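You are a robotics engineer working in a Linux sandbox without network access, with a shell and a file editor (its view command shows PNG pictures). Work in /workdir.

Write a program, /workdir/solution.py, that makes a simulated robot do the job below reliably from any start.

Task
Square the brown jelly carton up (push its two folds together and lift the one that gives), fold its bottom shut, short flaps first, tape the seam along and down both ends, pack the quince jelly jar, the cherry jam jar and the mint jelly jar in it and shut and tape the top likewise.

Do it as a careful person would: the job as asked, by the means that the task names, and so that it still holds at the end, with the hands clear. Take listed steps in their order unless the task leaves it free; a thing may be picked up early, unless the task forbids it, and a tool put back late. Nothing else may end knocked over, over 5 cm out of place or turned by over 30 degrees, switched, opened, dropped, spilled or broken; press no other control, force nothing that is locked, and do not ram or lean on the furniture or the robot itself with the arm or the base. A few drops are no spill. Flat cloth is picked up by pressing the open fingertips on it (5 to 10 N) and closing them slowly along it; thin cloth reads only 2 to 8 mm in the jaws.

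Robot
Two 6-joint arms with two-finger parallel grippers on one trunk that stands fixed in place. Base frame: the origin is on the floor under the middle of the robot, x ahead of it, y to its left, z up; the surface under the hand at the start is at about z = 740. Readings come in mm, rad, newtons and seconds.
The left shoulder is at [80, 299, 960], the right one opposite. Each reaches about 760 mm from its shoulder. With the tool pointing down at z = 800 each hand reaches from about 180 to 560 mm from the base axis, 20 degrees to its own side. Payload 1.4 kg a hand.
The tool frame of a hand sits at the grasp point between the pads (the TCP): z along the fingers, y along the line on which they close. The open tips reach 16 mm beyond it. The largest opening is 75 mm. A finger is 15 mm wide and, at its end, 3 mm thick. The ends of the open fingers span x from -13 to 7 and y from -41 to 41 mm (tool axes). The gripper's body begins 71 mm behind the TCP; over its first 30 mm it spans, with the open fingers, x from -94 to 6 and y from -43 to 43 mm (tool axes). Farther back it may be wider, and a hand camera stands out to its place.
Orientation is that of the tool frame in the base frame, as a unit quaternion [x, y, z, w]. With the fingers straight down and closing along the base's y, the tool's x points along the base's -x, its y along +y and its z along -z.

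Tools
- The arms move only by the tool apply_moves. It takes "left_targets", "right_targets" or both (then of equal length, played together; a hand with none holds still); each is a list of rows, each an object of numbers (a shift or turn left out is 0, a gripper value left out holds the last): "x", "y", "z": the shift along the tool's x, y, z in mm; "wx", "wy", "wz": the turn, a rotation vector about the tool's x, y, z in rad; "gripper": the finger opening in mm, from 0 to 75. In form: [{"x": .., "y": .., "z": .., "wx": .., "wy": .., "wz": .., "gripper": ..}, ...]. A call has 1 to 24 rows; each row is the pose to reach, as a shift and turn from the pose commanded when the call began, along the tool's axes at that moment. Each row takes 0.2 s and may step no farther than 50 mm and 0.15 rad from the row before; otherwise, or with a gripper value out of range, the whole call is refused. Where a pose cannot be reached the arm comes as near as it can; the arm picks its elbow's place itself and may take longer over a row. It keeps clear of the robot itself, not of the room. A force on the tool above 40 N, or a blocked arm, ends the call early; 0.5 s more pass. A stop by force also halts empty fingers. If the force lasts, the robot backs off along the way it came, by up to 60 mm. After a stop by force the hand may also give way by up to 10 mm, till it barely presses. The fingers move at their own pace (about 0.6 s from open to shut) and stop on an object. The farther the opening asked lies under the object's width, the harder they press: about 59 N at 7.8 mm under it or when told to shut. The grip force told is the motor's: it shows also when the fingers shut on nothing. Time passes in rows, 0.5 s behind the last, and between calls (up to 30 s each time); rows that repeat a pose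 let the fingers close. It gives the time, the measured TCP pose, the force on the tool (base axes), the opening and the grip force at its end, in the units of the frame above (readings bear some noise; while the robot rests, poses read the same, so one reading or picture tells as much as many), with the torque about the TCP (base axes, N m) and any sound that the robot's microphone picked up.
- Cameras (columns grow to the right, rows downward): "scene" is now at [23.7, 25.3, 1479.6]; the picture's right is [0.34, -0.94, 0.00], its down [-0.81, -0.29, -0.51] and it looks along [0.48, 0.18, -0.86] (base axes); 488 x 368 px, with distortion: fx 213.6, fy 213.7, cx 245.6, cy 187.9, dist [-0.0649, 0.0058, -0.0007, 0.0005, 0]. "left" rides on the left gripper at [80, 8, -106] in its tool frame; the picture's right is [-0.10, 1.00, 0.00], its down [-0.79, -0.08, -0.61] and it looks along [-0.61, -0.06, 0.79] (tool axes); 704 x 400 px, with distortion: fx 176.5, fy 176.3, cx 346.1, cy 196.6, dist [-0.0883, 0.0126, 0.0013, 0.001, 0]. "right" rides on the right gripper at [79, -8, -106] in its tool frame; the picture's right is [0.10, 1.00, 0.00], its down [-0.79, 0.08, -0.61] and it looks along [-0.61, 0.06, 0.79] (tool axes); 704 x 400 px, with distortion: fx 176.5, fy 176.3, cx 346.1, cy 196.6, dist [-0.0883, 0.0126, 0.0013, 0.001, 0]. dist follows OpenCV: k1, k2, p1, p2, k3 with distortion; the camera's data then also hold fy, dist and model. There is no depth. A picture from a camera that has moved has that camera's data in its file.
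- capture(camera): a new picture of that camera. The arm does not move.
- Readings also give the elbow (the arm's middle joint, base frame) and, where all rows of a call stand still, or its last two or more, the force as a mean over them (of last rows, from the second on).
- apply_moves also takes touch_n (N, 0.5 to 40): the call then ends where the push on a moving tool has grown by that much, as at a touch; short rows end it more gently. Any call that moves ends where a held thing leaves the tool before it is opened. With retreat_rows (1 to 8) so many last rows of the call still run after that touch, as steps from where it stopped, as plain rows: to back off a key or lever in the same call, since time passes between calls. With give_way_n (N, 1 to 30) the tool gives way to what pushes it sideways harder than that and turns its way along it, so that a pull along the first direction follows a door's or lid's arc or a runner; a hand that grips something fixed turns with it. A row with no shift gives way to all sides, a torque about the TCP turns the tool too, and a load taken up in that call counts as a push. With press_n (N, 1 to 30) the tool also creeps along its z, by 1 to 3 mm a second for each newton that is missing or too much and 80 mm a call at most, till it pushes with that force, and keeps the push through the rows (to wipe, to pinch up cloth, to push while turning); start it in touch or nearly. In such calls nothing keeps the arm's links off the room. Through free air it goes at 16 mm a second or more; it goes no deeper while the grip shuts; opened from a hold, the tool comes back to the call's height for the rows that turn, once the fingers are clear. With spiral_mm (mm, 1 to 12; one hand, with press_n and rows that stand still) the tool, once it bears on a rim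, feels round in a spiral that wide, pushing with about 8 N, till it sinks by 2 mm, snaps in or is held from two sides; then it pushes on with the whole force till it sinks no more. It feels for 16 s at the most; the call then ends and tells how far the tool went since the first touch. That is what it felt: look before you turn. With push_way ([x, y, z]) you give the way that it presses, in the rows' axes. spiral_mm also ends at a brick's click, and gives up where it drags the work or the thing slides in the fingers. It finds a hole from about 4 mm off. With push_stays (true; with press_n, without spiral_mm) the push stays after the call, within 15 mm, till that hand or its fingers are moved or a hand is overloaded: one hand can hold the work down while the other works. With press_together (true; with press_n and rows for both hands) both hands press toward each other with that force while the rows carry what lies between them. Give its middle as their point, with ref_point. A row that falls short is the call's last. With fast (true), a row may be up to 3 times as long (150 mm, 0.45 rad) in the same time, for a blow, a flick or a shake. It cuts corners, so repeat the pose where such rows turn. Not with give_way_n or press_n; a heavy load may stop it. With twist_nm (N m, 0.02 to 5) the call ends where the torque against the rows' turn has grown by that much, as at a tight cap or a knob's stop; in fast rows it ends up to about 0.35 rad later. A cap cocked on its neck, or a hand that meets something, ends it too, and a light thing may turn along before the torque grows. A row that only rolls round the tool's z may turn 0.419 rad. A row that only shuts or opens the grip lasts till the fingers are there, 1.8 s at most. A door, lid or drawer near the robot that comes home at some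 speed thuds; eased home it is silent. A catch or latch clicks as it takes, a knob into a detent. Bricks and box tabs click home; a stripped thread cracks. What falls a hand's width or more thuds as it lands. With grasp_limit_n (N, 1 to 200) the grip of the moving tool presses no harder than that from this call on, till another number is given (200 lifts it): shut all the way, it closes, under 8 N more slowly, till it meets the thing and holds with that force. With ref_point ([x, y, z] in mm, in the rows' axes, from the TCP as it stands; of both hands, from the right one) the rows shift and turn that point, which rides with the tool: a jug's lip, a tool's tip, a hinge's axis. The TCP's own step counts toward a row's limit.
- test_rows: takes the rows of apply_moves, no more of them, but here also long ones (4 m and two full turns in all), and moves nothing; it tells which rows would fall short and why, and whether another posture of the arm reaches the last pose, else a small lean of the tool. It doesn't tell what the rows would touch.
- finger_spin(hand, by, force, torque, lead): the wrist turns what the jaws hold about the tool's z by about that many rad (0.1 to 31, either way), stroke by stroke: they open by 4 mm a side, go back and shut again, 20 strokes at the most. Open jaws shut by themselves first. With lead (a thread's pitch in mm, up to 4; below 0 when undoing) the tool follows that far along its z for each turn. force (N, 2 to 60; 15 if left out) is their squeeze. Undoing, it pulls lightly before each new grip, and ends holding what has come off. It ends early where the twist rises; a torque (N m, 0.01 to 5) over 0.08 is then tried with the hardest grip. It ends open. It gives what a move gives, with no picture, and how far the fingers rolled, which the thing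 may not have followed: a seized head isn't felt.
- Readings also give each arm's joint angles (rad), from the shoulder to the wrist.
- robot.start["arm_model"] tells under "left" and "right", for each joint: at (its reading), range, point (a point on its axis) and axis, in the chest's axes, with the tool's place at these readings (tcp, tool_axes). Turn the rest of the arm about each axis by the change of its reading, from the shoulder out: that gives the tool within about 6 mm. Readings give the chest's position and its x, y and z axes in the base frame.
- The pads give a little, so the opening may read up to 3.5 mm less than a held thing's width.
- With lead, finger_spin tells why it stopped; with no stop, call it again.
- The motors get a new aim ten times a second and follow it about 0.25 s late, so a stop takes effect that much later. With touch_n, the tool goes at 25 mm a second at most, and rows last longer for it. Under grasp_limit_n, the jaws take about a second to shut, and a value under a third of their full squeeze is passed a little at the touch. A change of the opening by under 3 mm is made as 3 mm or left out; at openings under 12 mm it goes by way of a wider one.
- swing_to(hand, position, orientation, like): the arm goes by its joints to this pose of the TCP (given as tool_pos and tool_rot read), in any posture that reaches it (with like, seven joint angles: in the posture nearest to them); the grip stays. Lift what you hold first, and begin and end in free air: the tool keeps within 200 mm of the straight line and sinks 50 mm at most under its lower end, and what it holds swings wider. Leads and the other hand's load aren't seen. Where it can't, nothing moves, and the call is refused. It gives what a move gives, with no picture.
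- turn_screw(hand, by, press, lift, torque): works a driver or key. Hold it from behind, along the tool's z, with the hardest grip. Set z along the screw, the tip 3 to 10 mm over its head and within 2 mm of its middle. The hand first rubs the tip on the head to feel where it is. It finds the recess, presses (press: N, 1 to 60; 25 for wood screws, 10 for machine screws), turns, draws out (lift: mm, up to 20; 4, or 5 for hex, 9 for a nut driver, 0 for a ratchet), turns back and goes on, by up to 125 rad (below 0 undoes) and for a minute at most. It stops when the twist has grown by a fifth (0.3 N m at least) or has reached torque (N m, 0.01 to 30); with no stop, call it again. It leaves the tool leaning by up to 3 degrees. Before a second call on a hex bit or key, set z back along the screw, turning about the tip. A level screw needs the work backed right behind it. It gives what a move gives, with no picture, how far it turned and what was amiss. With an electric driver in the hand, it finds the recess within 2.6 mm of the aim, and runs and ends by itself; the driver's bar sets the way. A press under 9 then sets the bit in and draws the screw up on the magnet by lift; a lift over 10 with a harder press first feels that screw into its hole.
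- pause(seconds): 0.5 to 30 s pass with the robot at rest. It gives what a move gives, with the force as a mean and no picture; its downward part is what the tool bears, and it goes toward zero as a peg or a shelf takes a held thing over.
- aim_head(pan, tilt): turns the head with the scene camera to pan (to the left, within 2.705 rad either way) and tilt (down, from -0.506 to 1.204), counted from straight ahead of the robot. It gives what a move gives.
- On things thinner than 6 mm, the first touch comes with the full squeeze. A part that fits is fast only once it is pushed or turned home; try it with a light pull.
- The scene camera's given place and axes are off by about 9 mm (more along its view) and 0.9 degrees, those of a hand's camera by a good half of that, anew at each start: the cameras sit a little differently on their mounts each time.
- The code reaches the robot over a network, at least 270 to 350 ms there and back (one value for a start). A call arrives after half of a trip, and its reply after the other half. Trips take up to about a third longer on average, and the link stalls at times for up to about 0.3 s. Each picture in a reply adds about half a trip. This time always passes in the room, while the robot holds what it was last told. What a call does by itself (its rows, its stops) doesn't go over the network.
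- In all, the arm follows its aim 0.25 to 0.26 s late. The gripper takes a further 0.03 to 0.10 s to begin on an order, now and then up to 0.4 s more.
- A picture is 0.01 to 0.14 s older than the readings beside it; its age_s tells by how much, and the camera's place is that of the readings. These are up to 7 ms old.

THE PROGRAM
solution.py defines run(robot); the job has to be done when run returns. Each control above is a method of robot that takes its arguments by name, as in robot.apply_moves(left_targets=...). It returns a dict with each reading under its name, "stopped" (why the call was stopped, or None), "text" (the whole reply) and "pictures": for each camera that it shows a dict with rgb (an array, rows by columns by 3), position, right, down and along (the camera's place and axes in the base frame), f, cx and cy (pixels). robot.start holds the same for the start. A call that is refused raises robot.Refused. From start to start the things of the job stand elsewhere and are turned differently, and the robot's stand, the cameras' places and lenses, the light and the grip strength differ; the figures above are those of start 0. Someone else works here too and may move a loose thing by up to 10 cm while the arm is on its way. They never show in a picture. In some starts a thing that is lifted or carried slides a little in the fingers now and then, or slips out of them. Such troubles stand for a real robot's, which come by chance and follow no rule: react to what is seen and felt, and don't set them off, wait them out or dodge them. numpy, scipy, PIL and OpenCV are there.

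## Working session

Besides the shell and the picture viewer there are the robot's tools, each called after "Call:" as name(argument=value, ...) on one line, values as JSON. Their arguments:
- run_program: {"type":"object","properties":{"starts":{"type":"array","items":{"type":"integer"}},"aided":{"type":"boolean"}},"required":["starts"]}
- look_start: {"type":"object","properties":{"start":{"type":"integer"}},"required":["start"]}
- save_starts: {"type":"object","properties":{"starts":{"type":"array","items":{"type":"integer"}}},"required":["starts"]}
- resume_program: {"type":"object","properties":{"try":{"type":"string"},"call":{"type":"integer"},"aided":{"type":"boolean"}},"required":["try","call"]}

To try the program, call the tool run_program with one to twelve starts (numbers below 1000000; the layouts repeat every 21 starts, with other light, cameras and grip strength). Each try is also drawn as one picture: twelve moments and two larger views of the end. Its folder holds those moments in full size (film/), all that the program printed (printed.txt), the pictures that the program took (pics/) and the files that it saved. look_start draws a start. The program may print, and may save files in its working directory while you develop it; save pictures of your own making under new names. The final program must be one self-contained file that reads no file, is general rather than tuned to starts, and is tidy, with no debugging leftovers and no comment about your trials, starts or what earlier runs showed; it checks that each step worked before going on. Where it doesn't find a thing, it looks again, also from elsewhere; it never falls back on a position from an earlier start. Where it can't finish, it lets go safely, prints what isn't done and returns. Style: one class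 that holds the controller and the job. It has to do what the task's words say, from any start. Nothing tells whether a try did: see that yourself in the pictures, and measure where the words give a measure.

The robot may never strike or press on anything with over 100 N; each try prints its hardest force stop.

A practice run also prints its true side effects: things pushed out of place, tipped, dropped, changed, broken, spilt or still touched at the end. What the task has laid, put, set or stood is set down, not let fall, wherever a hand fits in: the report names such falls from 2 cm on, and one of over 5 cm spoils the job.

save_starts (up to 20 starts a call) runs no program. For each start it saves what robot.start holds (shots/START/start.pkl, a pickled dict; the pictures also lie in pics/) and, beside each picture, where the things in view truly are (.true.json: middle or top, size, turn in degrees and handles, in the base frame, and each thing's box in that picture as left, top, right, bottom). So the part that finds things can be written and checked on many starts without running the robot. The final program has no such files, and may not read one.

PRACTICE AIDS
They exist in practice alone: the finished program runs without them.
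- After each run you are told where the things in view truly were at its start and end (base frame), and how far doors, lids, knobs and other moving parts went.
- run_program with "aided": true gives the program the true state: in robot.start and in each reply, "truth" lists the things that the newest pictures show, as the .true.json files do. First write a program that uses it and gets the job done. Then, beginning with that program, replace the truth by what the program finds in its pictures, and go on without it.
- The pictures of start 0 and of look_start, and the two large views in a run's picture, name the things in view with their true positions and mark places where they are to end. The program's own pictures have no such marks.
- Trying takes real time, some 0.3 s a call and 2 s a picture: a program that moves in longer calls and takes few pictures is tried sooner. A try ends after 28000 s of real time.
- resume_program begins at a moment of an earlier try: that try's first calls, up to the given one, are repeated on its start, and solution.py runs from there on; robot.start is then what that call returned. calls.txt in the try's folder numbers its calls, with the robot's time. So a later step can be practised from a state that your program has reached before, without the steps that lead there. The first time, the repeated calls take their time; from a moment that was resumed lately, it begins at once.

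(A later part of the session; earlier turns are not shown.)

```bash
cd /workdir; sed -n 1,300p src/d_job.py
```

```text
# ---------------------------------------------------------------- the job

PARK = {hand: Way(vec(280, 430 * SIDE[hand], 1000), leaning(EX, 0)) for hand in HANDS}
HEAD_POLE = vec(*[(0, 0, z, 50) for z in range(900, 1500, 60)])
LEVERS = vec(450, 400, 350, 250, 200, 150)      # mm / rad, to compare the lengths of moves
FRICTION = vec(0.4, 0.5, 0.5, 0.2, 0.07, 0.07)  # N m, of the joints
GRID = plan_view(vec(500, 0), 1000, 10, TABLE)[50:170]
REACH = np.min([norm((GRID - FOOT[hand])[..., :2]) for hand in HANDS], 0)
AWKWARD = np.maximum(np.abs(REACH - 325) - 45, 0)   # how far a place is from the ring that is best reached
FOOTPRINT = vec((420, 210, 0), (420, -240, 0), (255, 77, 0), (255, -77, 0))  # of the work, which has to be on the table
SEARCH = [vec(x, y, TABLE) for x, y in ((480, -560), (480, 560), (600, -200), (600, 200), (300, 0))]
TAPING_GRIP = gun_grip(-50, 20, True)
# Each jar's place along and across the carton and the fingers' lean. One end stays free for its flap to dip into.
SLOTS = {'quince': (76, -23, 10), 'cherry': (46, 24, 4), 'mint': (-4, -18, 0)}
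TRIES = 5
AJAR, SQUARE = 33, 78       # the walls' angle from which the jaws fit round a fold, and from which it counts as square
# The walls' angle, the push on the two folds, and the lifting fingertip's place up its wall and off it.
POP = [(6, 10), (6, 22), (8, 22), (10, 21), (15, 17), (22, 12), (32, 9), (45, 6, 148, 3), (55, 4, 145, 4), (70, 3, 140, 5),
       (80, 3, 139, 5), (90, 3, 138, 5)]
# Angle and push on the left and on the right short flap. They are bent well past level, as they spring back.
FOLD = [(a, push, a, push) for a, push in ((0, 0), (10, 2), (20, 4), (35, 5), (50, 5), (70, 5), (90, 5))]
CREASE = {'stilted': [(a, 3.5, a, 3.5) for a in (110, 125, 140, 150)],
          'upright': [(98, 6, 100, 5)] + [(98, 12, a, 5) for a in (105, 120, 135, 148)]}
LEG = 47    # how far the tape goes down the ends
# The roller's place along the seam and above the carton, the gun's tilt, and its push along the seam and down.
TO_WALL = [(-150, -LEG, -8, 0, 0), (-140, -LEG, -8, 0, 0), (-132, -LEG, -8, 0, 0)]
FIRST_END = [(-125, -LEG, -8, 1, 0), (-125, -LEG, -8, 5, 0), (-125, -8, -8, 5, 0), (-125, -6, -8, 0, 0),
             (-128, 18, -6, 0, 0), (-102, 18, 0, 0, 0), (-102, 13, 0, 0, 1), (-102, 13, 0, 0, 5), (-48, 13, 5, 0, 5)]
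SEAM = [(-20, 13, 12, 0, 5), (10, 13, 22, 0, 5), (50, 13, 35, 0, 5), (85, 13, 46, 0, 5), (106, 13, 52, 0, 5),
        (107, 13, 52, 0, 0), (110, 17, 54, 0, 0)]
OVER_EDGE = [(133, 15, 54, 0, 0), (133, -14, 54, 0, 0), (125, -14, 54, -1, 0)]
LAST_END = [(125, -14, 54, -5, 0), (125, -LEG, 54, -5, 0), (125, -LEG, 46, -5, 0), (125, -LEG, 40, -5, 0)]


def failure(action, *arguments, **options):
    """Does something, and gives the error if it goes wrong."""
    try:
        action(*arguments, **options)
    except Exception as error:
        return error
    return None


class CartonPacker:
    """Controls the arms and does the job. A step that goes wrong raises RuntimeError and is begun again."""

    def __init__(self, robot):
        self.robot, self.reading = robot, robot.start
        self.random = np.random.default_rng(0)
        self.estimate, self.covariance = np.zeros(len(SPREAD)), np.diag(SPREAD ** 2)
        views = {name: make_view(picture) for name, picture in robot.start['pictures'].items()}
        self.casts = {name: colour_cast(view) for name, view in views.items()}
        self.mounts = {'scene': (NONE, np.eye(3))}
        for hand in HANDS:
            p, R = chain(hand, self.joints(hand))[:2]
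            self.mounts[hand] = (views[hand].eye - p) @ R, R.T @ views[hand].axes
        self.held = dict.fromkeys(HANDS)
        self.command, self.goal, self.bias, self.in_step = {}, {}, {}, {}
        self.rest()
        self.stance, self.guesses, self.pictures = 'lying', [], {}
        self.floor = JAR_TOP + 15
        self.table = np.zeros(GRID.shape[:2])
        self.site = self.free = self.hidden = self.gun = self.gun_home = self.gun_stand = self.gun_room = None
        self.jars, self.packed, self.tries, self.snapped = {}, {}, 0, False

    # ------------------------------------------------------------ moving

    def joints(self, hand):
        return np.delete(self.reading[hand + '_joint angles'], 2).astype(float)

    def opening(self, hand):
        return self.reading[hand + '_grip_width']

    def errors(self, hand):
        return self.estimate[PARTS[hand]]

    def loads(self, hand):
        return self.held[hand].loads if self.held[hand] else []

    def balls(self, hand, q, opening):
        held = self.held[hand].balls if self.held[hand] else ()
        return arm_balls(true_chain(hand, self.errors(hand), q, self.loads(hand)), opening, held)

    def solve(self, hand, p, R, forces=()):
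        return true_solve(hand, self.errors(hand), p, R, [*self.loads(hand), *forces])

    def rest(self, hands=HANDS):
        """Takes the measured poses for the commanded ones, as the robot does when it stops."""
        for hand in hands:
            self.command[hand], self.bias[hand], self.in_step[hand] = self.joints(hand), np.zeros(6), False
            self.goal[hand] = Way(*true_chain(hand, self.errors(hand), self.joints(hand), self.loads(hand))[:2])

    def aim(self, hand, q, forces=()):
        """The command under which the soft joints come to these angles."""
        lag = torques(hand, q, [*self.loads(hand), *forces]) / STIFFNESS
        return np.clip(q - lag + self.bias[hand], LOWER + 0.01, UPPER - 0.01)

    def play(self, tracks, **options):
        """Runs through each hand's list of joint commands and openings."""
        rows, last = {hand: [] for hand in tracks}, dict(self.command)
        for points in zip(*tracks.values()):
            count = max(row_count(hand, last[hand], q) for hand, (q, _) in zip(tracks, points))
            for hand, (q, grip) in zip(tracks, points):
                rows[hand] += [(angles, grip) for angles in np.linspace(last[hand], q, count + 1)[1:]]
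                last[hand] = q
        for first in range(0, max(map(len, rows.values())), 20):
            targets = {}
            for hand in rows:
                p0, R0 = chain(hand, self.command[hand])[:2]
                targets[hand + '_targets'] = listed = []
                for self.command[hand], grip in rows[hand][first:first + 20]:
                    p, R = chain(hand, self.command[hand])[:2]
                    row = dict(zip(('x', 'y', 'z', 'wx', 'wy', 'wz'), np.r_[(p - p0) @ R0, rotvec(R0.T @ R)].tolist()))
                    listed.append(row if grip is None else dict(row, gripper=float(grip)))
            self.reading, self.pictures = self.robot.apply_moves(**targets, **options), {}
            self.snapped |= 'snap' in self.reading['text']
            if self.reading['stopped'] or 'out of reach' in self.reading['text']:
                self.rest(HANDS if self.reading['stopped'] else rows)
                raise RuntimeError(self.reading['stopped'] or 'a pose was out of reach')

    def move(self, *stages, step=36, swing=0.12, **options):
        """Moves in straight lines through stages, each of which gives a way for the same hands."""
        tracks, last = {hand: [] for hand in stages[0]}, self.goal
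        for stage in stages:
            count = max(max(norm(way.p - last[hand].p) / step, angle_between(way.R, last[hand].R) / swing,
                            (norm(way.force) - norm(last[hand].force)) / 2.5, 1) for hand, way in stage.items())
            for share, hand in product(np.linspace(0, 1, int(np.ceil(count)) + 1)[1:], stage):
                p, R, forces = between(last[hand], stage[hand], share)
                q, margin = self.solve(hand, p, R, forces)
                if margin < -0.1:
                    raise RuntimeError('a pose is out of reach')
                tracks[hand].append((self.aim(hand, q, forces), stage[hand].grip))
            last = stage
        self.goal.update(last)
        self.play(tracks, **options)

    def follow(self, hand, *ways, **options):
        self.move(*[{hand: way} for way in ways], **options)

    def wait(self, seconds):
        self.reading = self.robot.pause(seconds=seconds)

    def settle(self, hand):
        """Takes out most of the lag that friction has left."""
        self.bias[hand] += 0.7 * (self.solve(hand, *self.goal[hand][:2])[0] - self.joints(hand))
        self.follow(hand, self.goal[hand])

    def felt(self, hand, point=TIP):
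        """Where a point of the hand is, given the force on it that the joints' lag shows."""
        q, loads = self.joints(hand), self.loads(hand)
        torque = STIFFNESS * (q - self.command[hand]) - torques(hand, q, loads)
        slopes = np.array([torques(hand, q, [(point, axis)]) / FRICTION for axis in np.eye(3)])
        force = np.linalg.lstsq(slopes.T, torque / FRICTION, rcond=None)[0]
        p, R = true_chain(hand, self.errors(hand), q, [*loads, (point, force)])[:2]
        return p + R @ point

    # ------------------------------------------------------------ finding a free path

    def things(self, *skip):
        """Balls that cover the loose things on the table."""
        balls = {name: jar_balls(at, 44) for name, at in self.jars.items()} | ({'gun': gun_balls(*self.gun)} if self.gun else {})
        return np.concatenate([HEAD_POLE] + [balls[name] for name in balls if not {name, 'all'} & set(skip)])

    def clearance(self, hand, q, opening, skip=None):
        """The least distance from the arm at these joint angles to anything else."""
        centres, radii = self.balls(hand, q, opening)
        other = np.column_stack(self.balls(OTHER[hand], self.joints(OTHER[hand]), self.opening(OTHER[hand])))
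        x, y, z = np.moveaxis(centres, -1, 0)
        gaps = [z - self.floor, ball_distance(self.things(skip), centres), ball_distance(other, centres) - 10]
        if skip not in ('carton', 'all'):
            gaps.append(panel_distance(self.panels(), centres))
        # There may be walls beside the table.
        over = [self.on_map(self.table, at) for at in (centres, centres + np.maximum(400 - x, 0)[..., None] * EX)]
        gaps.append(np.max([560 - np.abs(y), *over], 0))
        gaps = np.min(gaps, 0) - radii
        base = np.hypot(np.maximum(x - 170, 0), np.maximum(z - 900, 0)) - radii
        own = norm(centres[..., :-8, None, :] - centres[..., None, -3:, :]) - radii[:-8, None] - radii[-3:]
        return np.min([gaps.min(-1), base[..., :-4].min(-1), own.min((-1, -2))], 0)

    def room(self, hand, options, skip=None):
        """For each list of ways, how far it keeps from things and, at 100 mm a rad, from the joints' limits."""
        q, margin = self.solve(hand, *(np.array([[way[k] for way in ways] for ways in options]) for k in (0, 1)))
        room = 100 * margin.min(1)
        if (room > 0).any():
            clearance = self.clearance(hand, q[room > 0], options[0][0].grip, skip).min(1)
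            room[room > 0] = np.minimum(room[room > 0], 2 * clearance + 10)
        return room

    def route(self, hand, start, end, opening):
        """Joint angles to pass through from start to end: the shortest free path among nodes scattered near both."""
        ends = np.array([start, end])
        p, R = chain(hand, ends)[:2]
        near = np.minimum(self.clearance(hand, ends, opening), 15) - 3
        nodes = [ends, [solve(hand, *PARK[hand][:2])[0]]]
        for up, back, out in product((0, 60, 130), (0, 70), (0, 120)):
            nodes.append(solve(hand, p + up * UP - back * R[..., 2] + out * SIDE[hand] * EY, R)[0])
        nodes = np.concatenate(nodes)
        swung = np.c_[nodes[np.arange(len(nodes)) % 2 ^ 1, 0], nodes[:, 1:]]
        nodes = np.r_[nodes, swung, np.tile(nodes, (4, 1)) + self.random.normal(0, 0.25, (4 * len(nodes), 6))]

        def free(q):
            away = norm(((q[:, None] - ends) * LEVERS))
            return self.clearance(hand, q, opening) > np.minimum((near + 0.1 * away).min(1), 15)

        usable = free(nodes) & (nodes > LOWER + 0.05).all(1) & (nodes < UPPER - 0.05).all(1) & (nodes[:, 2] > 0.45)
        nodes = np.r_[ends, nodes[2:][usable[2:]]]
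        lengths, checked = norm((nodes[:, None] - nodes) * LEVERS) + 60, set()
        for _ in range(1500):
            before, path = dijkstra(lengths, indices=0, return_predecessors=True)[1], [1]
            while path[0] > 0:
                path.insert(0, before[path[0]])
            if path[0] < 0:
                break
            for a, b in set(zip(path, path[1:])) - checked:
                if not free(np.linspace(nodes[a], nodes[b], int(lengths[a, b] / 20))).all():
                    lengths[a, b] = lengths[b, a] = np.inf
                    break
                checked.add((a, b))
            else:
                return nodes[path[1:]]
        raise RuntimeError('there is no free path')

    def travel(self, hand, way):
        """Goes through free air to a way."""
        start = self.solve(hand, *self.goal[hand][:2])[0]
        end, margin = self.solve(hand, way.p, way.R)
        if margin < -0.1:
            raise RuntimeError('a pose is out of reach')
        nodes = self.route(hand, start, end, max(self.opening(hand), way.grip or 0))
        self.goal[hand], self.bias[hand] = way, np.zeros(6)
        self.play({hand: [(self.aim(hand, q), way.grip) for q in nodes]})

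    def park(self, *hands):
        """Takes the hands out of the way, and there renews a commanded pose that a stop has left uncertain."""
        for hand in hands or HANDS:
            if norm(self.goal[hand].p - PARK[hand].p) > 1:
                self.travel(hand, PARK[hand])
            if not self.in_step[hand]:
                p, R = chain(hand, self.command[hand])[:2]
                self.reading = self.robot.swing_to(hand=hand, position=p.tolist(),
                                                   orientation=Rotation.from_matrix(R).as_quat().tolist())
                self.in_step[hand] = True

    # ------------------------------------------------------------ holding things

    def pick(self, hand, way, squeeze, width, balls, weight, balance):
        """Goes to a grip, closes on a thing of the given width and lifts it."""
        self.follow(hand, run_up(way)[1], step=15)
        self.settle(hand)
        self.follow(hand, way, step=11)
        if norm(self.felt(hand, NONE) - way.p) > 18:
            raise RuntimeError('something blocks the fingers')
        self.follow(hand, *[way._replace(grip=0)] * 2, grasp_limit_n=squeeze)
        if abs(self.opening(hand) - width) > 5:
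            raise RuntimeError('the grip missed')
        self.held[hand] = SimpleNamespace(origin=way, balls=np.c_[(balls[:, :3] - way.p) @ way.R, balls[:, 3]],
                                          loads=[((balance - way.p) @ way.R, -weight * UP)])
        self.follow(hand, backed(way._replace(grip=None), 35), step=15)

    def release(self, hand, way):
        """Lets the held thing down the last bit of the way and opens."""
        self.follow(hand, backed(way._replace(grip=None), 14), step=15)
        self.held[hand].loads = []
        self.follow(hand, way._replace(grip=None), step=6)
        self.follow(hand, way, way, grasp_limit_n=200)
        self.held[hand] = None

    def put(self, hand, way):
        self.travel(hand, backed(way._replace(grip=None), 35))
        self.release(hand, way)
        self.follow(hand, run_up(way)[0])

    def withdraw(self):
        """Puts back what is held, and takes the hands off whatever they touch."""
        self.wait(1)
        for hand in HANDS:
            if self.opening(hand) < 10:
                self.held[hand] = None
        self.move(raised(self.goal, 0))
        for hand in sorted(HANDS, key=lambda hand: self.held[hand] is not None):
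            if self.held[hand]:
                self.put(hand, self.held[hand].origin)
            elif self.clearance(hand, self.joints(hand), self.opening(hand)) < 25:
                way = self.goal[hand]._replace(grip=min(75, self.opening(hand) + 15))
                away = [way for way in (backed(way, 10, 50), backed(way, 80, 50)) if self.solve(hand, *way[:2])[1] > -0.1]
                failure(self.follow, hand, way, *away, step=20, grasp_limit_n=200)
            if self.held[OTHER[hand]]:
                self.park(hand)
        self.park()

    # ------------------------------------------------------------ looking

    def look(self, name):
        """A camera's view; a new picture is taken if the robot has moved since the last."""
        if name not in self.pictures:
            if name != 'scene':
                self.wait(0.5)
            self.pictures[name] = view = make_view(self.robot.capture(camera=name)['pictures'][name], self.casts[name])
```

```bash
cd /workdir; sed -n 300,540p src/d_job.py; cat src/c_ways.py
```

```text
            self.pictures[name] = view = make_view(self.robot.capture(camera=name)['pictures'][name], self.casts[name])
            view.name, view.told = name, (view.eye, view.axes)
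            view.arms = {hand: (self.joints(hand), self.opening(hand)) for hand in HANDS}
            if name != 'scene':
                view.q, view.loads = self.joints(name), self.loads(name)
        return self.placed(self.pictures[name])

    def placed(self, view):
        """The view with its camera, and the parts of the robot that may be in its way, as now calibrated."""
        view.mount = self.mounts[view.name]
        place_camera(view, self.estimate)
        balls = np.concatenate([np.column_stack(self.balls(hand, *view.arms[hand]))[:8 if hand == view.name else None]
                                for hand in HANDS])
        view.balls = balls[:, :3], balls[:, 3]
        return view

    def viewpoints(self, hand, target, count, direction=None, within=42):
        """Well spread ways from which the hand's camera sees the target, in an order that keeps the moves short."""
        q = self.random.uniform((-0.9, -0.3, 0.7, -1.35, 0.3, -1.85), (1.3, 1.1, 2.4, 1.35, 2.8, 1.85), (80000, 6))
        p, R = true_chain(hand, self.errors(hand), q)[:2]
        eye = p + R @ self.mounts[hand][0]
        rays = unit(target - eye)
        good = (dot(rays, R[..., 2]) > cos(22 if direction is None else 40)) & (eye[:, 2] > 920) & (norm(target - eye) < 480)
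        if direction is not None:
            good &= (np.abs(dot(rays, R[..., 0]) + 0.12) < 0.15) & (rays @ direction > cos(within))
        good &= (p[:, 2] > 880) & (SIDE[hand] * p[:, 1] > -120) & (norm(p[:, :2]) < 640)
        good[good] = self.clearance(hand, q[good], 75) > 25
        q, p, R, chosen, last = q[good], p[good], R[good], [0] if good.any() else [], self.joints(hand)
        while 0 < len(chosen) < count:
            chosen.append(norm(q[:, None] - q[chosen]).min(1).argmax())
        while chosen:
            k = chosen.pop(norm((q[chosen] - last) * LEVERS).argmin())
            last = q[k]
            yield Way(p[k], R[k], 75)

    def views(self, targets=()):
        """Views from the parked robot, and after them, for as long as more are asked for, from above the targets."""
        self.park()
        for name in ('scene', *HANDS):
            yield self.look(name)
        for target in targets:
            hand = 'left' if target[1] > 0 else 'right'
            self.park(OTHER[hand])
            for way in self.viewpoints(hand, level(target, TABLE), 2, -UP):
                self.travel(hand, way)
                yield self.look(hand)
                yield self.look('scene')

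    @property
    def carton(self):
        return self.estimate[CARTON]

    def panels(self):
        return carton_panels(self.stance, self.carton)

    def carton_frame(self):
        """The carton's middle, and the level directions along and across it."""
        return carton_middle(self.stance, self.carton), heading(self.carton[2]), heading(self.carton[2] + 90)

    def expect(self, stance, state):
        """Believes the carton to be in a new state. The old one stays a guess until it has been seen."""
        self.guesses.append((self.stance, self.carton))
        self.stance, self.estimate[CARTON] = stance, state

    def fit(self, view, stance, state):
        estimate, spread = self.estimate.copy(), np.zeros(len(SPREAD))
        estimate[CARTON], spread[CARTON] = state, np.r_[15, 15, 5, 5, np.full(8, 3)]
        if stance == 'lying' and state[WALL_ANGLE] < 5:
            estimate[CARTON[WALL_ANGLE]], spread[CARTON[WALL_ANGLE:]] = FLAT, 0
        estimate, _, share = refine(self.placed(view), stance, estimate, np.diag(spread ** 2))
        return share, stance, estimate[CARTON]

    def measure(self, view):
        """The best fit of the carton to a view, looked for farther off if it isn't where it is thought to be."""
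        fits = [self.fit(view, self.stance, self.carton)]
        if fits[0][0] < 0.75:
            blob, turns = carton_blob(self.placed(view)), np.arange(-90, 90, 10)[:, None] * (np.arange(12) == 2)
            for stance, state in [(self.stance, self.carton), *self.guesses]:
                laid = max((overlay(view, blob, stance, state + by) for by in turns), key=lambda found: found[0])[1]
                fits += [self.fit(view, stance, guess) for guess in (state, laid)]
        return max(fits, key=lambda fit: fit[0])

    def locate(self):
        """Measures the carton with the scene camera; failing that, with the hands parked and from elsewhere."""
        share, stance, state = self.measure(self.look('scene'))
        views = self.views([self.carton, *SEARCH])
        while share < 0.6:
            view = next(views, None)
            if view is None:
                raise RuntimeError('the carton is not to be seen')
            share, stance, state = self.measure(view)
        self.stance, self.estimate[CARTON], self.guesses = stance, state, []

    def confirm(self):
        """Makes sure that the carton has stayed put while the hands came."""
        share, _, state = self.measure(self.look('scene'))
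        if share > 0.65 and (norm(state[:2] - self.carton[:2]) > 8 or abs(state[2] - self.carton[2]) > 4):
            self.estimate[CARTON] = state
            raise RuntimeError('the carton has moved')

    def find_flat_carton(self):
        self.park()
        self.reading, self.pictures = self.robot.aim_head(pan=0, tilt=1.0), {}
        self.estimate[CARTON] = np.r_[450, 0, -90, FLAT, np.zeros(8)]
        self.locate()

    def orient(self):
        """Tells by its slots which way round the flat carton lies."""
        self.locate()
        view, turned = self.look('scene'), self.carton + 180 * (np.arange(12) == 2)
        if slot_depth(view, turned) > slot_depth(view, self.carton):
            self.estimate[CARTON] = turned
            self.locate()

    def calibrate(self):
        """Finds the errors of arms and cameras from many views of the flat carton."""
        for hand in HANDS:
            self.orient()
            views = [self.look('scene')]
            for way in self.viewpoints(hand, carton_middle('lying', self.carton), 7):
                self.travel(hand, way)
                views.append(self.look(hand))
            self.park(hand)
            self.confirm()
            self.mounts[hand] = camera_mount(views[1:])
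            before, covariance, fitting = self.estimate, self.covariance.copy(), 0
            covariance[CARTON] = covariance[:, CARTON] = 0
            covariance[CARTON[:3], CARTON[:3]] = vec(20, 20, 6) ** 2
            for view in views:
                *update, share = refine(self.placed(view), 'lying', self.estimate, covariance)
                if share > 0.55:
                    (self.estimate, covariance), fitting = update, fitting + 1
            if fitting < 6:
                self.estimate = before
                raise RuntimeError('the views of the carton disagree')
            self.covariance = covariance
            self.follow(hand, PARK[hand])

    def on_map(self, image, points):
        cells = np.clip(np.round((points - GRID[0, 0])[..., :2] / 10).astype(int), 0, np.array(GRID.shape[:2]) - 1)
        return image[cells[..., 0], cells[..., 1]]

    def survey(self):
        """Maps the table, finds the things on it, and chooses the place for the work."""
        self.find_gun()
        scene, *others = self.views()
        self.hidden = ~in_sight(scene, GRID + 72 * UP)
        bare = np.any([bare_table(view, GRID) for view in (scene, *others)], 0)
        surely = np.where(in_sight(scene, GRID), bare_table(scene, GRID), bare).astype(np.uint8)
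        covered = (panel_distance(self.panels(), GRID) < 30) | (ball_distance(self.things(), GRID + 25 * UP) < 40)
        labels = cv2.connectedComponents(cv2.morphologyEx(surely, cv2.MORPH_OPEN, np.ones((5, 5), np.uint8)) | covered)[1]
        cells = np.argwhere(surely & (labels == self.on_map(labels, level(self.carton, TABLE))))
        if len(cells) < 1000:
            raise RuntimeError('the table is not to be seen')
        hull = cv2.fillConvexPoly(np.zeros_like(surely), cv2.convexHull(cells[:, ::-1]), 1)
        self.table = 10 * cv2.distanceTransform(hull, cv2.DIST_L2, 5)
        self.find_jars()
        covered |= ball_distance(self.things(), GRID + 25 * UP) < 60
        self.free = 10 * cv2.distanceTransform(hull & (bare | covered), cv2.DIST_L2, 5)
        shifts = plan_view(NONE, 20, 10, 0).reshape(-1, 3)
        overhang = np.maximum(30 - self.on_map(self.table, shifts[:, None] + FOOTPRINT), 0).sum(1)
        self.site = shifts[np.argmin(3 * overhang + norm(shifts))]
        self.floor, self.gun_home = TABLE, self.gun

    def find_jars(self):
        """Finds the jars that aren't packed; tells them apart at first by colour, later by where they last were."""
        names, views, finds, groups = [name for name in SLOTS if name not in self.packed], [], [], []
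        fallen = None

        def known(group):
            return any(norm(group[0].at - at) < 25 for at in self.jars.values())

        def sure(group):
            return known(group) or from_two_sides(group[0].at, [jar.eye for jar in group])

        def missing():
            return [name for name, at in self.jars.items() if all(norm(jar.at - at) > 25 for jar in finds)]

        def targets():
            for spot in [self.jars[name] for name in missing()] + SEARCH:
                yield from [fallen.at] if fallen else [group[0].at for group in groups if not sure(group)][:1]
                yield spot

        if not names:
            return
        for view in self.views(targets()):
            views.append(view)
            finds += [jar for jar in find_jars(view, vec(480, 0), 700) if jar.slant < 2.3
                      and max(self.on_map(self.table, jar.at + vec([0], [35]) * EX)) > 15
                      and panel_distance(self.panels(), jar.at - 30 * UP) > 24 and self.place_in_carton(jar.at) is None]
            groups, left = [], sorted(finds, key=lambda jar: jar.slant)
            while left:
                groups.append([jar for jar in left if norm(jar.at - left[0].at) < 35])
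                left = [jar for jar in left if norm(jar.at - left[0].at) >= 35]
            groups.sort(key=lambda group: (known(group), sure(group), max(jar.score for jar in group)), reverse=True)
            fallen = missing() and len(views) >= 3 and self.find_fallen_jar(views, missing())
            if fallen and len(views) >= 6 and from_two_sides(fallen.at, fallen.eyes):
                self.right_jar(min(missing(), key=lambda name: norm(self.jars[name] - fallen.at)), fallen)
                return self.find_jars()
            if not fallen and sum(map(sure if len(views) >= 3 else known, groups)) >= len(names):
                break
        else:
            raise RuntimeError('a jar is not to be seen')
        groups = groups[:len(names)]
        places = np.array([group[0].at for group in groups])
        if self.jars:
            costs = norm(np.array([self.jars[name] for name in names])[:, None] - places)
        else:
            green, orange = np.array([np.median([(jar.green, jar.orange) for jar in group], 0) for group in groups]).T
            costs = np.array([-orange, 0 * orange, -1e4 * green])
        self.jars = dict(zip(names, places[linear_sum_assignment(costs)[1]]))
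        self.park()

    def find_fallen_jar(self, views, missing):
        places = GRID[(self.table > 0) & (REACH < 720)] + 27 * UP
        places[:, 2] += 9 * (panel_distance(self.panels(), places) < 26) * (self.carton[WALL_ANGLE] < 5)
        return find_lying_jar(views, self.panels(), places[ball_distance(self.things(*missing), places) > 10])

    def find_gun(self):
        for view in self.views([self.gun[0], *SEARCH] if self.gun else SEARCH):
            guns = find_gun(view, vec(550, -250), 600)
            if guns:
                gun = max(guns, key=lambda gun: gun.score)
                self.gun = gun.at, gun.axes
                return self.park()
        raise RuntimeError('the tape gun is not to be seen')

    def take_stock(self):
        """Finds everything again, and clears away jars that stand in the way."""
        self.park()
        self.locate()
        self.find_jars()
        self.find_gun()
        self.clear_jars()


# ---------------------------------------------------------------- ways of the hands

def fingertip(tip, R, grip=0, force=NONE):
    return Way(tip - 16 * R[:, 2], R, grip, force)


def leaning(toward, slope):
    """Tool axes that lean toward a level direction, with the camera behind and the jaws side by side."""
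    return frame(lean(toward, slope), cross(UP, toward))


def edgewise(toward, slope, camera):
    """Tool axes that lean toward a level direction, with the camera beside and one jaw over the other."""
    return frame(lean(toward, slope), cross(lean(toward, slope), camera))


def backed(way, up, back=0):
    """The way raised and drawn back along the fingers, without its force."""
    return way._replace(p=way.p + up * UP - back * way.R[:, 2], force=NONE)


def run_up(way):
    """The ways through which the hand comes to a grip."""
    return [backed(way, 35, 65), backed(way, 0, 52)]


def raised(ways, up, back=0):
    return {hand: backed(way, up, back) for hand, way in ways.items()}


def dragging(start, end):
    """The end of a stroke that presses down, with the pull that friction calls for."""
    return end._replace(force=end.force - 0.35 * end.force[2] * unit(end.p - start.p))


def between(start, end, share):
    """The pose and the forces on the hand part of the way from one way to another."""
    R = start.R @ rodrigues(share * rotvec(start.R.T @ end.R))
    forces = [(start.point, (share - 1) * start.force), (end.point, -share * end.force)]
    return start.p + share * (end.p - start.p), R, forces


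def row_count(hand, start, end):
    """How many rows a straight move of the joints needs."""
    p, R = chain(hand, np.linspace(start, end, 13))[:2]
    return max(1, int(np.ceil(12 * max(norm(np.diff(p, axis=0)).max() / 45, angle_between(R[1:], R[:-1]).max() / 0.135))))


def clamp(middle, inward, reach, roll, tilt, grip, force=0):
    """Both hands pointing at each other across the carton, rolled about that line and tilted off it."""
    down, ways = turn(inward, -roll) @ -UP, {}
    for hand in HANDS:
        push = SIDE[hand] * inward
        z = push * cos(tilt) + down * sin(tilt)
        ways[hand] = fingertip(middle - reach * push, frame(z, cross(z, down)), grip, force * push)
    return ways


def hinged(hinge, inward, angle, radius, out=0):
    """A fingertip's place on the outside of a flap, the direction up the flap, and that out of it."""
    along, outward = UP * cos(angle) + inward * sin(angle), UP * sin(angle) - inward * cos(angle)
    return hinge + radius * along + (3.5 + out) * outward, along, outward


def gun_grip(place, slope, camera_ahead):
    """A hold on the handle, in the gun's own axes."""
    return Way(vec(place, HANDLE[1], -5), frame(lean(EX, slope), -EY if camera_ahead else EY), 60)


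def on_gun(at, axes, grip):
    return grip._replace(p=at + axes @ grip.p, R=axes @ grip.R)


def gun_carries(start, end):
    """Plans for carrying the gun from one pose to another, one for each hold on its handle."""
    plans = []
    for place, slope, camera_ahead in product((-50, -75, -100, -125), (-30, -15, 0, 15, 30, 38, 45), (False, True)):
        ways = [on_gun(*pose, gun_grip(place, slope, camera_ahead)) for pose in (start, end)]
        plans.append(('right', abs(slope) / 5 - place / 10, [*ways, *run_up(ways[0]), *run_up(ways[1])]))
    return plans


def rolling_axes(along, tilt):
    """Axes of the gun when it stands on its roller, tilted toward the way that it goes."""
    x, y = lean(-along, tilt), UP * sin(tilt) - along * cos(tilt)
    return np.column_stack([x, y, cross(x, y)])


def jar_balls(at, radius=34):
    return vec(*[(*at[:2], TABLE + height, radius) for height in (20, 52)])


def gun_balls(at, axes):
    return np.c_[at + GUN_BALLS[:, :3] @ axes.T, GUN_BALLS[:, 3]]


def ball_distance(balls, points):
    return (norm(points[..., None, :] - balls[:, :3]) - balls[:, 3]).min(-1)
```

```bash
cd /workdir; sed -n 230,439p src/b_vision.py; grep -n "GUN_\|^ROLLER\|^HANDLE\|^HAND_BALLS\|^TIP\b" src/a_geometry.py src/b_vision.py | head -30
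```

```text
        return []
    away = bearing(places - view.eye)[:, None]
    spokes = heading(away + np.arange(-110, 111, 10))
    scores = (filled - sample(lid, project(view, places[:, None] + 37 * spokes)).mean(1)) * in_sight(view, places)
    jars = []
    while scores.max() > 0.45:
        k = scores.argmax()
        gap = 0.6 * norm(places[k] - view.eye) / view.focal[0]
        inside, outside = (LID_RADIUS - gap) * spokes[k], (LID_RADIUS + gap) * spokes[k]
        at = level(climb(lambda xy: edge_strength(view, level(xy, JAR_TOP) + inside, level(xy, JAR_TOP) + outside),
                         places[k, :2], vec(1, 1))[0], JAR_TOP)
        body = project(view, at - 26 * heading(away[k] + np.arange(-45, 46, 15)) - np.r_[22:66:6][:, None, None] * UP)
        green, orange = (np.percentile(sample(image, body), 70) for image in (view.lime, view.brown))
        jars.append(SimpleNamespace(at=at, score=scores[k], green=green, orange=orange, slant=slant(view, at), eye=view.eye))
        scores[norm(places - places[k]) < 48] = 0
    return jars


def lying_jar_fit(view, middles, axes):
    """How well jars with these middles and directions to their lids fit a view: lid, body, and nothing around."""
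    middles, axes = middles[..., None, :], axes[..., None, :]
    to_eye = unit(view.eye - middles)
    side, facing = unit(cross(axes, to_eye)), np.sign(dot(axes, to_eye))[..., None]
    angles = np.arange(15, 180, 30)[:, None]
    near_half = cos(angles) * side + sin(angles) * cross(side, axes)
    gold, jelly, glare = view.jar_colours

    def mean(image, rings, spokes=near_half):
        points = np.concatenate([middles + along * axes + radius * spokes for along, radius in rings], -2)
        return sample(image, project(view, points)).mean(-1)

    lid = mean(np.maximum(gold, 0.7 * glare), [(27, 25), (33, 25), (36, 24 * (facing < 0))])
    body = mean(np.maximum(jelly, 0.7 * glare), product(range(-29, 12, 10), [25]))
    coloured = np.max(view.jar_colours, 0)
    ends = mean(coloured, [(42, -26 * facing), (-41, 26 * facing)])
    return (lid + body - ends - mean(coloured, product((-25, -5, 15, 30), (-32, 32)), side)) / 2


def find_lying_jar(views, panels, places):
    """The lying jar that fits the views best near one of the places, if any does."""
    shown = np.array([in_sight(view, places, 10) & (slant(view, places) < 1.4)
                      & (hits(panels, view.eye, places - view.eye).min(1) > 1) for view in views])
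    patches = places[:, None] + 15 * heading(np.arange(0, 360, 45))
    coloured = [sample(np.max(view.jar_colours[:2], 0), project(view, patches)).mean(1) for view in views]
    likely = np.argsort(-(coloured * shown).sum(0) / np.maximum(shown.sum(0), 1))[:150]
    axes = heading(np.arange(0, 360, 20))
    fits = np.array([lying_jar_fit(view, places[likely, None], axes) for view in views])
    weights = shown[:, likely, None]
    means = (fits * weights).sum(0) / (weights.sum(0) + 0.5)
    k, turned = np.unravel_index(means.argmax(), means.shape)
    place, views = places[likely[k]], [view for view, shows in zip(views, shown[:, likely[k]]) if shows]
    if means.max() < 0.2:
        return None
    pose, score = climb(lambda pose: np.mean([lying_jar_fit(view, level(pose, place[2]), heading(pose[2])) for view in views]),
                        np.r_[place[:2], bearing(axes[turned])], vec(3, 3, 5))
    jar = SimpleNamespace(at=level(pose, place[2]), axis=heading(pose[2]), eyes=[view.eye for view in views])
    return jar if score > 0.45 else None


def from_two_sides(point, eyes):
    """Whether the eyes look at a point from directions that differ enough to tell a standing jar from a lying one."""
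    rays = unit(point - np.array(eyes))
    return norm(rays[:, None] - rays).max() > 0.35


def find_gun(view, middle, half):
    """The lying tape gun near a place, by its blue handle and hub and its roll; one find for each side that fits."""
    blue, orange = ramp(-view.warm, 0.1, 0.25), ramp(view.warm, 0.3, 0.45)
    patch = plan_view(NONE, 80, 5, 0).reshape(-1, 3)
    bar, hub, ring = patch[np.abs(patch[:, 1]) <= 35], patch[norm(patch) < 35], patch[np.abs(norm(patch) - 44) < 7]
    weight = np.clip(np.minimum(1.4 - np.abs(bar[:, 1]) / 18, 5 - np.abs(bar[:, 0]) / 14), -0.5, 1)
    weight /= weight.clip(0).sum()

    def score(pose, side):
        R = lying_axes(pose[2], side)
        handle = level(pose, GUN_HEIGHT)
        top = level(handle + R @ (HUB - HANDLE), GUN_HEIGHT + HUB[2])
        return (look_up(view, blue, handle + bar @ R.T) @ weight + 0.6 * look_up(view, blue, top + hub).mean()
                + 0.4 * look_up(view, orange - blue, top + ring).mean()) / 2

    grid = plan_view(middle, half, 6, GUN_HEIGHT)
    mask = (sample(blue, project(view, grid)) > 0.5) & in_picture(view, project(view, grid))
    _, labels, stats, _ = cv2.connectedComponentsWithStats(mask.astype(np.uint8))
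    spots = [grid[labels == k].mean(0)[:2] for k in np.argsort(-stats[:, 4])[:6] if k and stats[k, 4] > 20]
    guesses = [np.r_[spot, yaw] for spot in spots for yaw in range(0, 360, 15)]
    guns = []
    for side in (1, -1) if guesses else ():
        guess = max(guesses, key=lambda pose: score(pose, side))
        pose, height = climb(lambda pose: score(pose, side), guess, vec(6, 6, 3))
        axes = lying_axes(pose[2], side)
        guns.append(SimpleNamespace(at=level(pose, GUN_HEIGHT) - axes @ HANDLE, axes=axes, score=height))
    return [gun for gun in guns if gun.score > 0.58 and slant(view, gun.at) < 1.45]


def hub_shift(view, at, axes):
    """How far the held gun's hub is from where it should be, along the gun's axes."""
    spokes = heading(np.arange(0, 360, 10)) @ axes.T
    hub = at + axes @ HUB
    spokes = spokes[in_picture(view, project(view, hub + 40 * spokes), 8)]

    def score(shift, gap):
        inner, outer = (sample(view.warm, project(view, hub + axes @ shift + (36 + g) * spokes)) for g in (-gap, gap))
        return np.mean(np.tanh(outer / 0.3) - np.tanh(inner / 0.3))

    shift = NONE
    for gap in (9, 4, 1.5):
        shift, fit = climb(lambda shift: score(shift, gap), shift, np.full(3, gap / 3))
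    return shift if fit > 0.8 else np.full(3, np.inf)


def taped(view, middle, along, across, span):
    """The share of a stretch on the carton's face that differs in colour from the card on both sides of it."""
    points = middle + np.linspace(*span, 12)[:, None, None] * along + vec(-44, -8, 8, 44)[:, None] * across
    points = points[in_sight(view, points).all(1)]
    if len(points) < 6:
        return np.nan
    colours = np.stack([sample(image, project(view, points)) for image in (view.light, view.warm, view.lime)], -1)
    return np.mean(dot(colours[:, 1] - colours[:, 0], colours[:, 2] - colours[:, 3]) > 0.07 ** 2)


def bare_table(view, grid):
    """Which points of a plan view show the grey table."""
    pixels = project(view, grid)
    warm, lime, light = (sample(cv2.GaussianBlur(image, (0, 0), 1), pixels)
                         for image in (view.warm, view.lime, view.light - view.table_light))
    grey = (np.abs(warm) < 0.1) & (np.abs(lime) < 0.05) & (light > -0.6) & (light < 0.4)
    return grey & in_sight(view, grid) & (grid[..., 0] > 180)


# ---------------------------------------------------------------- calibration

# One estimate holds each arm's errors with its camera's, those of the scene camera, and the carton's state.
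PARTS = {'left': np.arange(18), 'right': 18 + np.arange(18), 'scene': 36 + np.arange(6)}
CARTON = 42 + np.arange(12)
ARM_SPREAD = np.repeat([0.035, 5, 0.02, 1, 0.006], [6, 3, 3, 3, 3])
SPREAD = np.r_[ARM_SPREAD, ARM_SPREAD, 5, 5, 9, 0.01, 0.01, 0.01, np.zeros(12)]
JITTER = np.repeat([1.2, 0.005], 3)     # of a hand's camera from one picture to the next


def place_camera(view, estimate, jitter=np.zeros(6)):
    errors = estimate[PARTS[view.name]]
    p, R = view.told if view.name == 'scene' else true_chain(view.name, errors, view.q, view.loads)[:2]
    twist = rodrigues(errors[-3:] + jitter[3:])
    view.eye = p + R @ (TIP + twist @ (view.mount[0] - TIP) + errors[-6:-3] + jitter[:3])
    view.axes = R @ twist @ view.mount[1]


def camera_mount(views):
    """The place of a hand's camera in its tool's axes, from where the dark corners of the open fingers show."""
    view, light = views[0], np.mean([view.light for view in views], 0)
    view.eye, view.axes = view.mount
    corners, steps, seen = vec((5, 39, 14.5), (5, -39, 14.5)), np.arange(1.5, 8)[:, None], []
    for corner in corners:
        mirror, pixel = np.sign(corner), project(view, corner)
        edges = project(view, corner + mirror * [-1.5 * EY - steps * EX, EY + steps * vec(0, 0.5, -2)]) - pixel
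        across = unit(edges[:, -1:] - edges[:, :1])[..., ::-1] * [1, -1]
        across *= np.sign(dot(across, edges[:, -1:] - edges[::-1, -1:]))[..., None]

        def score(at):
            outer, inner = (sample(light, at[..., None, None, :] + edges + s * across) for s in (1, -1))
            return np.tanh(2 * (outer - inner)).mean((-1, -2))

        trials = pixel + vec(*product(range(-18, 19), repeat=2))
        seen.append(climb(score, trials[score(trials).argmax()], vec(0.5, 0.5))[0])

    def misses(eye):
        view.eye = eye
        return (project(view, corners) - seen).ravel()

    return least_squares(misses, view.eye).x, view.axes


def refine(view, stance, estimate, covariance):
    """Updates the estimate from the carton's outline. Also gives the share of the outline that then fits."""
    size = len(estimate)
    start = np.r_[estimate, np.zeros(6)]
    prior = np.diag(np.r_[np.zeros(size), (JITTER * (0.15 if view.name == 'scene' else 1)) ** 2])
    prior[:size, :size] = covariance
    spread = np.sqrt(np.diag(prior))
    active = [k for k in np.r_[PARTS[view.name], CARTON, size:size + 6] if spread[k] > 0]

    def panels_at(x):
        place_camera(view, x, x[size:])
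        return carton_panels(stance, x[CARTON])

    def seen_at(x):
        points = rim_points(panels_at(x), rim, lift)
        return dot(project(view, points), across)

    x, reach = start, 28
    for _ in range(7):
        rim, lift, _, across, offset = match_outline(view, panels_at(x), reach)
        found = np.isfinite(offset)
        if found.sum() < 20:
            return estimate, covariance, 0
        slopes, now = np.zeros((len(rim), size + 6)), seen_at(x)
        for k in active:
            slopes[:, k] = (seen_at(x + 0.01 * spread[k] * (np.arange(size + 6) == k)) - now) / (0.01 * spread[k])
        slopes, miss = slopes[found], offset[found]
        wanted, expected = miss + slopes @ (x - start), slopes @ prior @ slopes.T
        reach = min(reach, 2 + 3 * np.sqrt(np.median(np.diag(expected))))
        for scale in (reach / 2, reach / 4, reach / 6):
            noise = 0.4 ** 2 * max(1, found.sum() / 30) * (1 + (miss / max(scale, 0.6)) ** 2) * max(1, scale / 2)
            gain = np.linalg.solve(expected + np.diag(noise), slopes @ prior).T
            x = start + gain @ wanted
            miss = wanted - slopes @ (x - start)
        reach = max(3, round(reach * 0.6))
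    panels_at(x)
    after = (prior - gain @ slopes @ prior)[:size, :size]
    return x[:size], (after + after.T) / 2, np.count_nonzero(np.abs(miss) < 1.2) / len(rim)
src/a_geometry.py:113:TIP, TIP_CORNER = vec(0, 0, 15), 2.3     # the fingertips, and how much lower their corner is when they lean
src/a_geometry.py:278:GUN_HEIGHT, GUN_WEIGHT = TABLE + 29, 4.7
src/a_geometry.py:279:HANDLE, HUB, ROLLER, GUN_BALANCE = vec(-90, -17.5, 0), vec(35, 9, 24), vec(141.5, -50.5, 0), vec(14, 3, 0)
src/a_geometry.py:280:GUN_BALLS = vec(*[(35 + 26 * cos(a), 9 + 26 * sin(a), 0, 30) for a in range(0, 360, 60)], (100, -25, 0, 30),
src/b_vision.py:305:        handle = level(pose, GUN_HEIGHT)
src/b_vision.py:306:        top = level(handle + R @ (HUB - HANDLE), GUN_HEIGHT + HUB[2])
src/b_vision.py:310:    grid = plan_view(middle, half, 6, GUN_HEIGHT)
src/b_vision.py:320:        guns.append(SimpleNamespace(at=level(pose, GUN_HEIGHT) - axes @ HANDLE, axes=axes, score=height))
```

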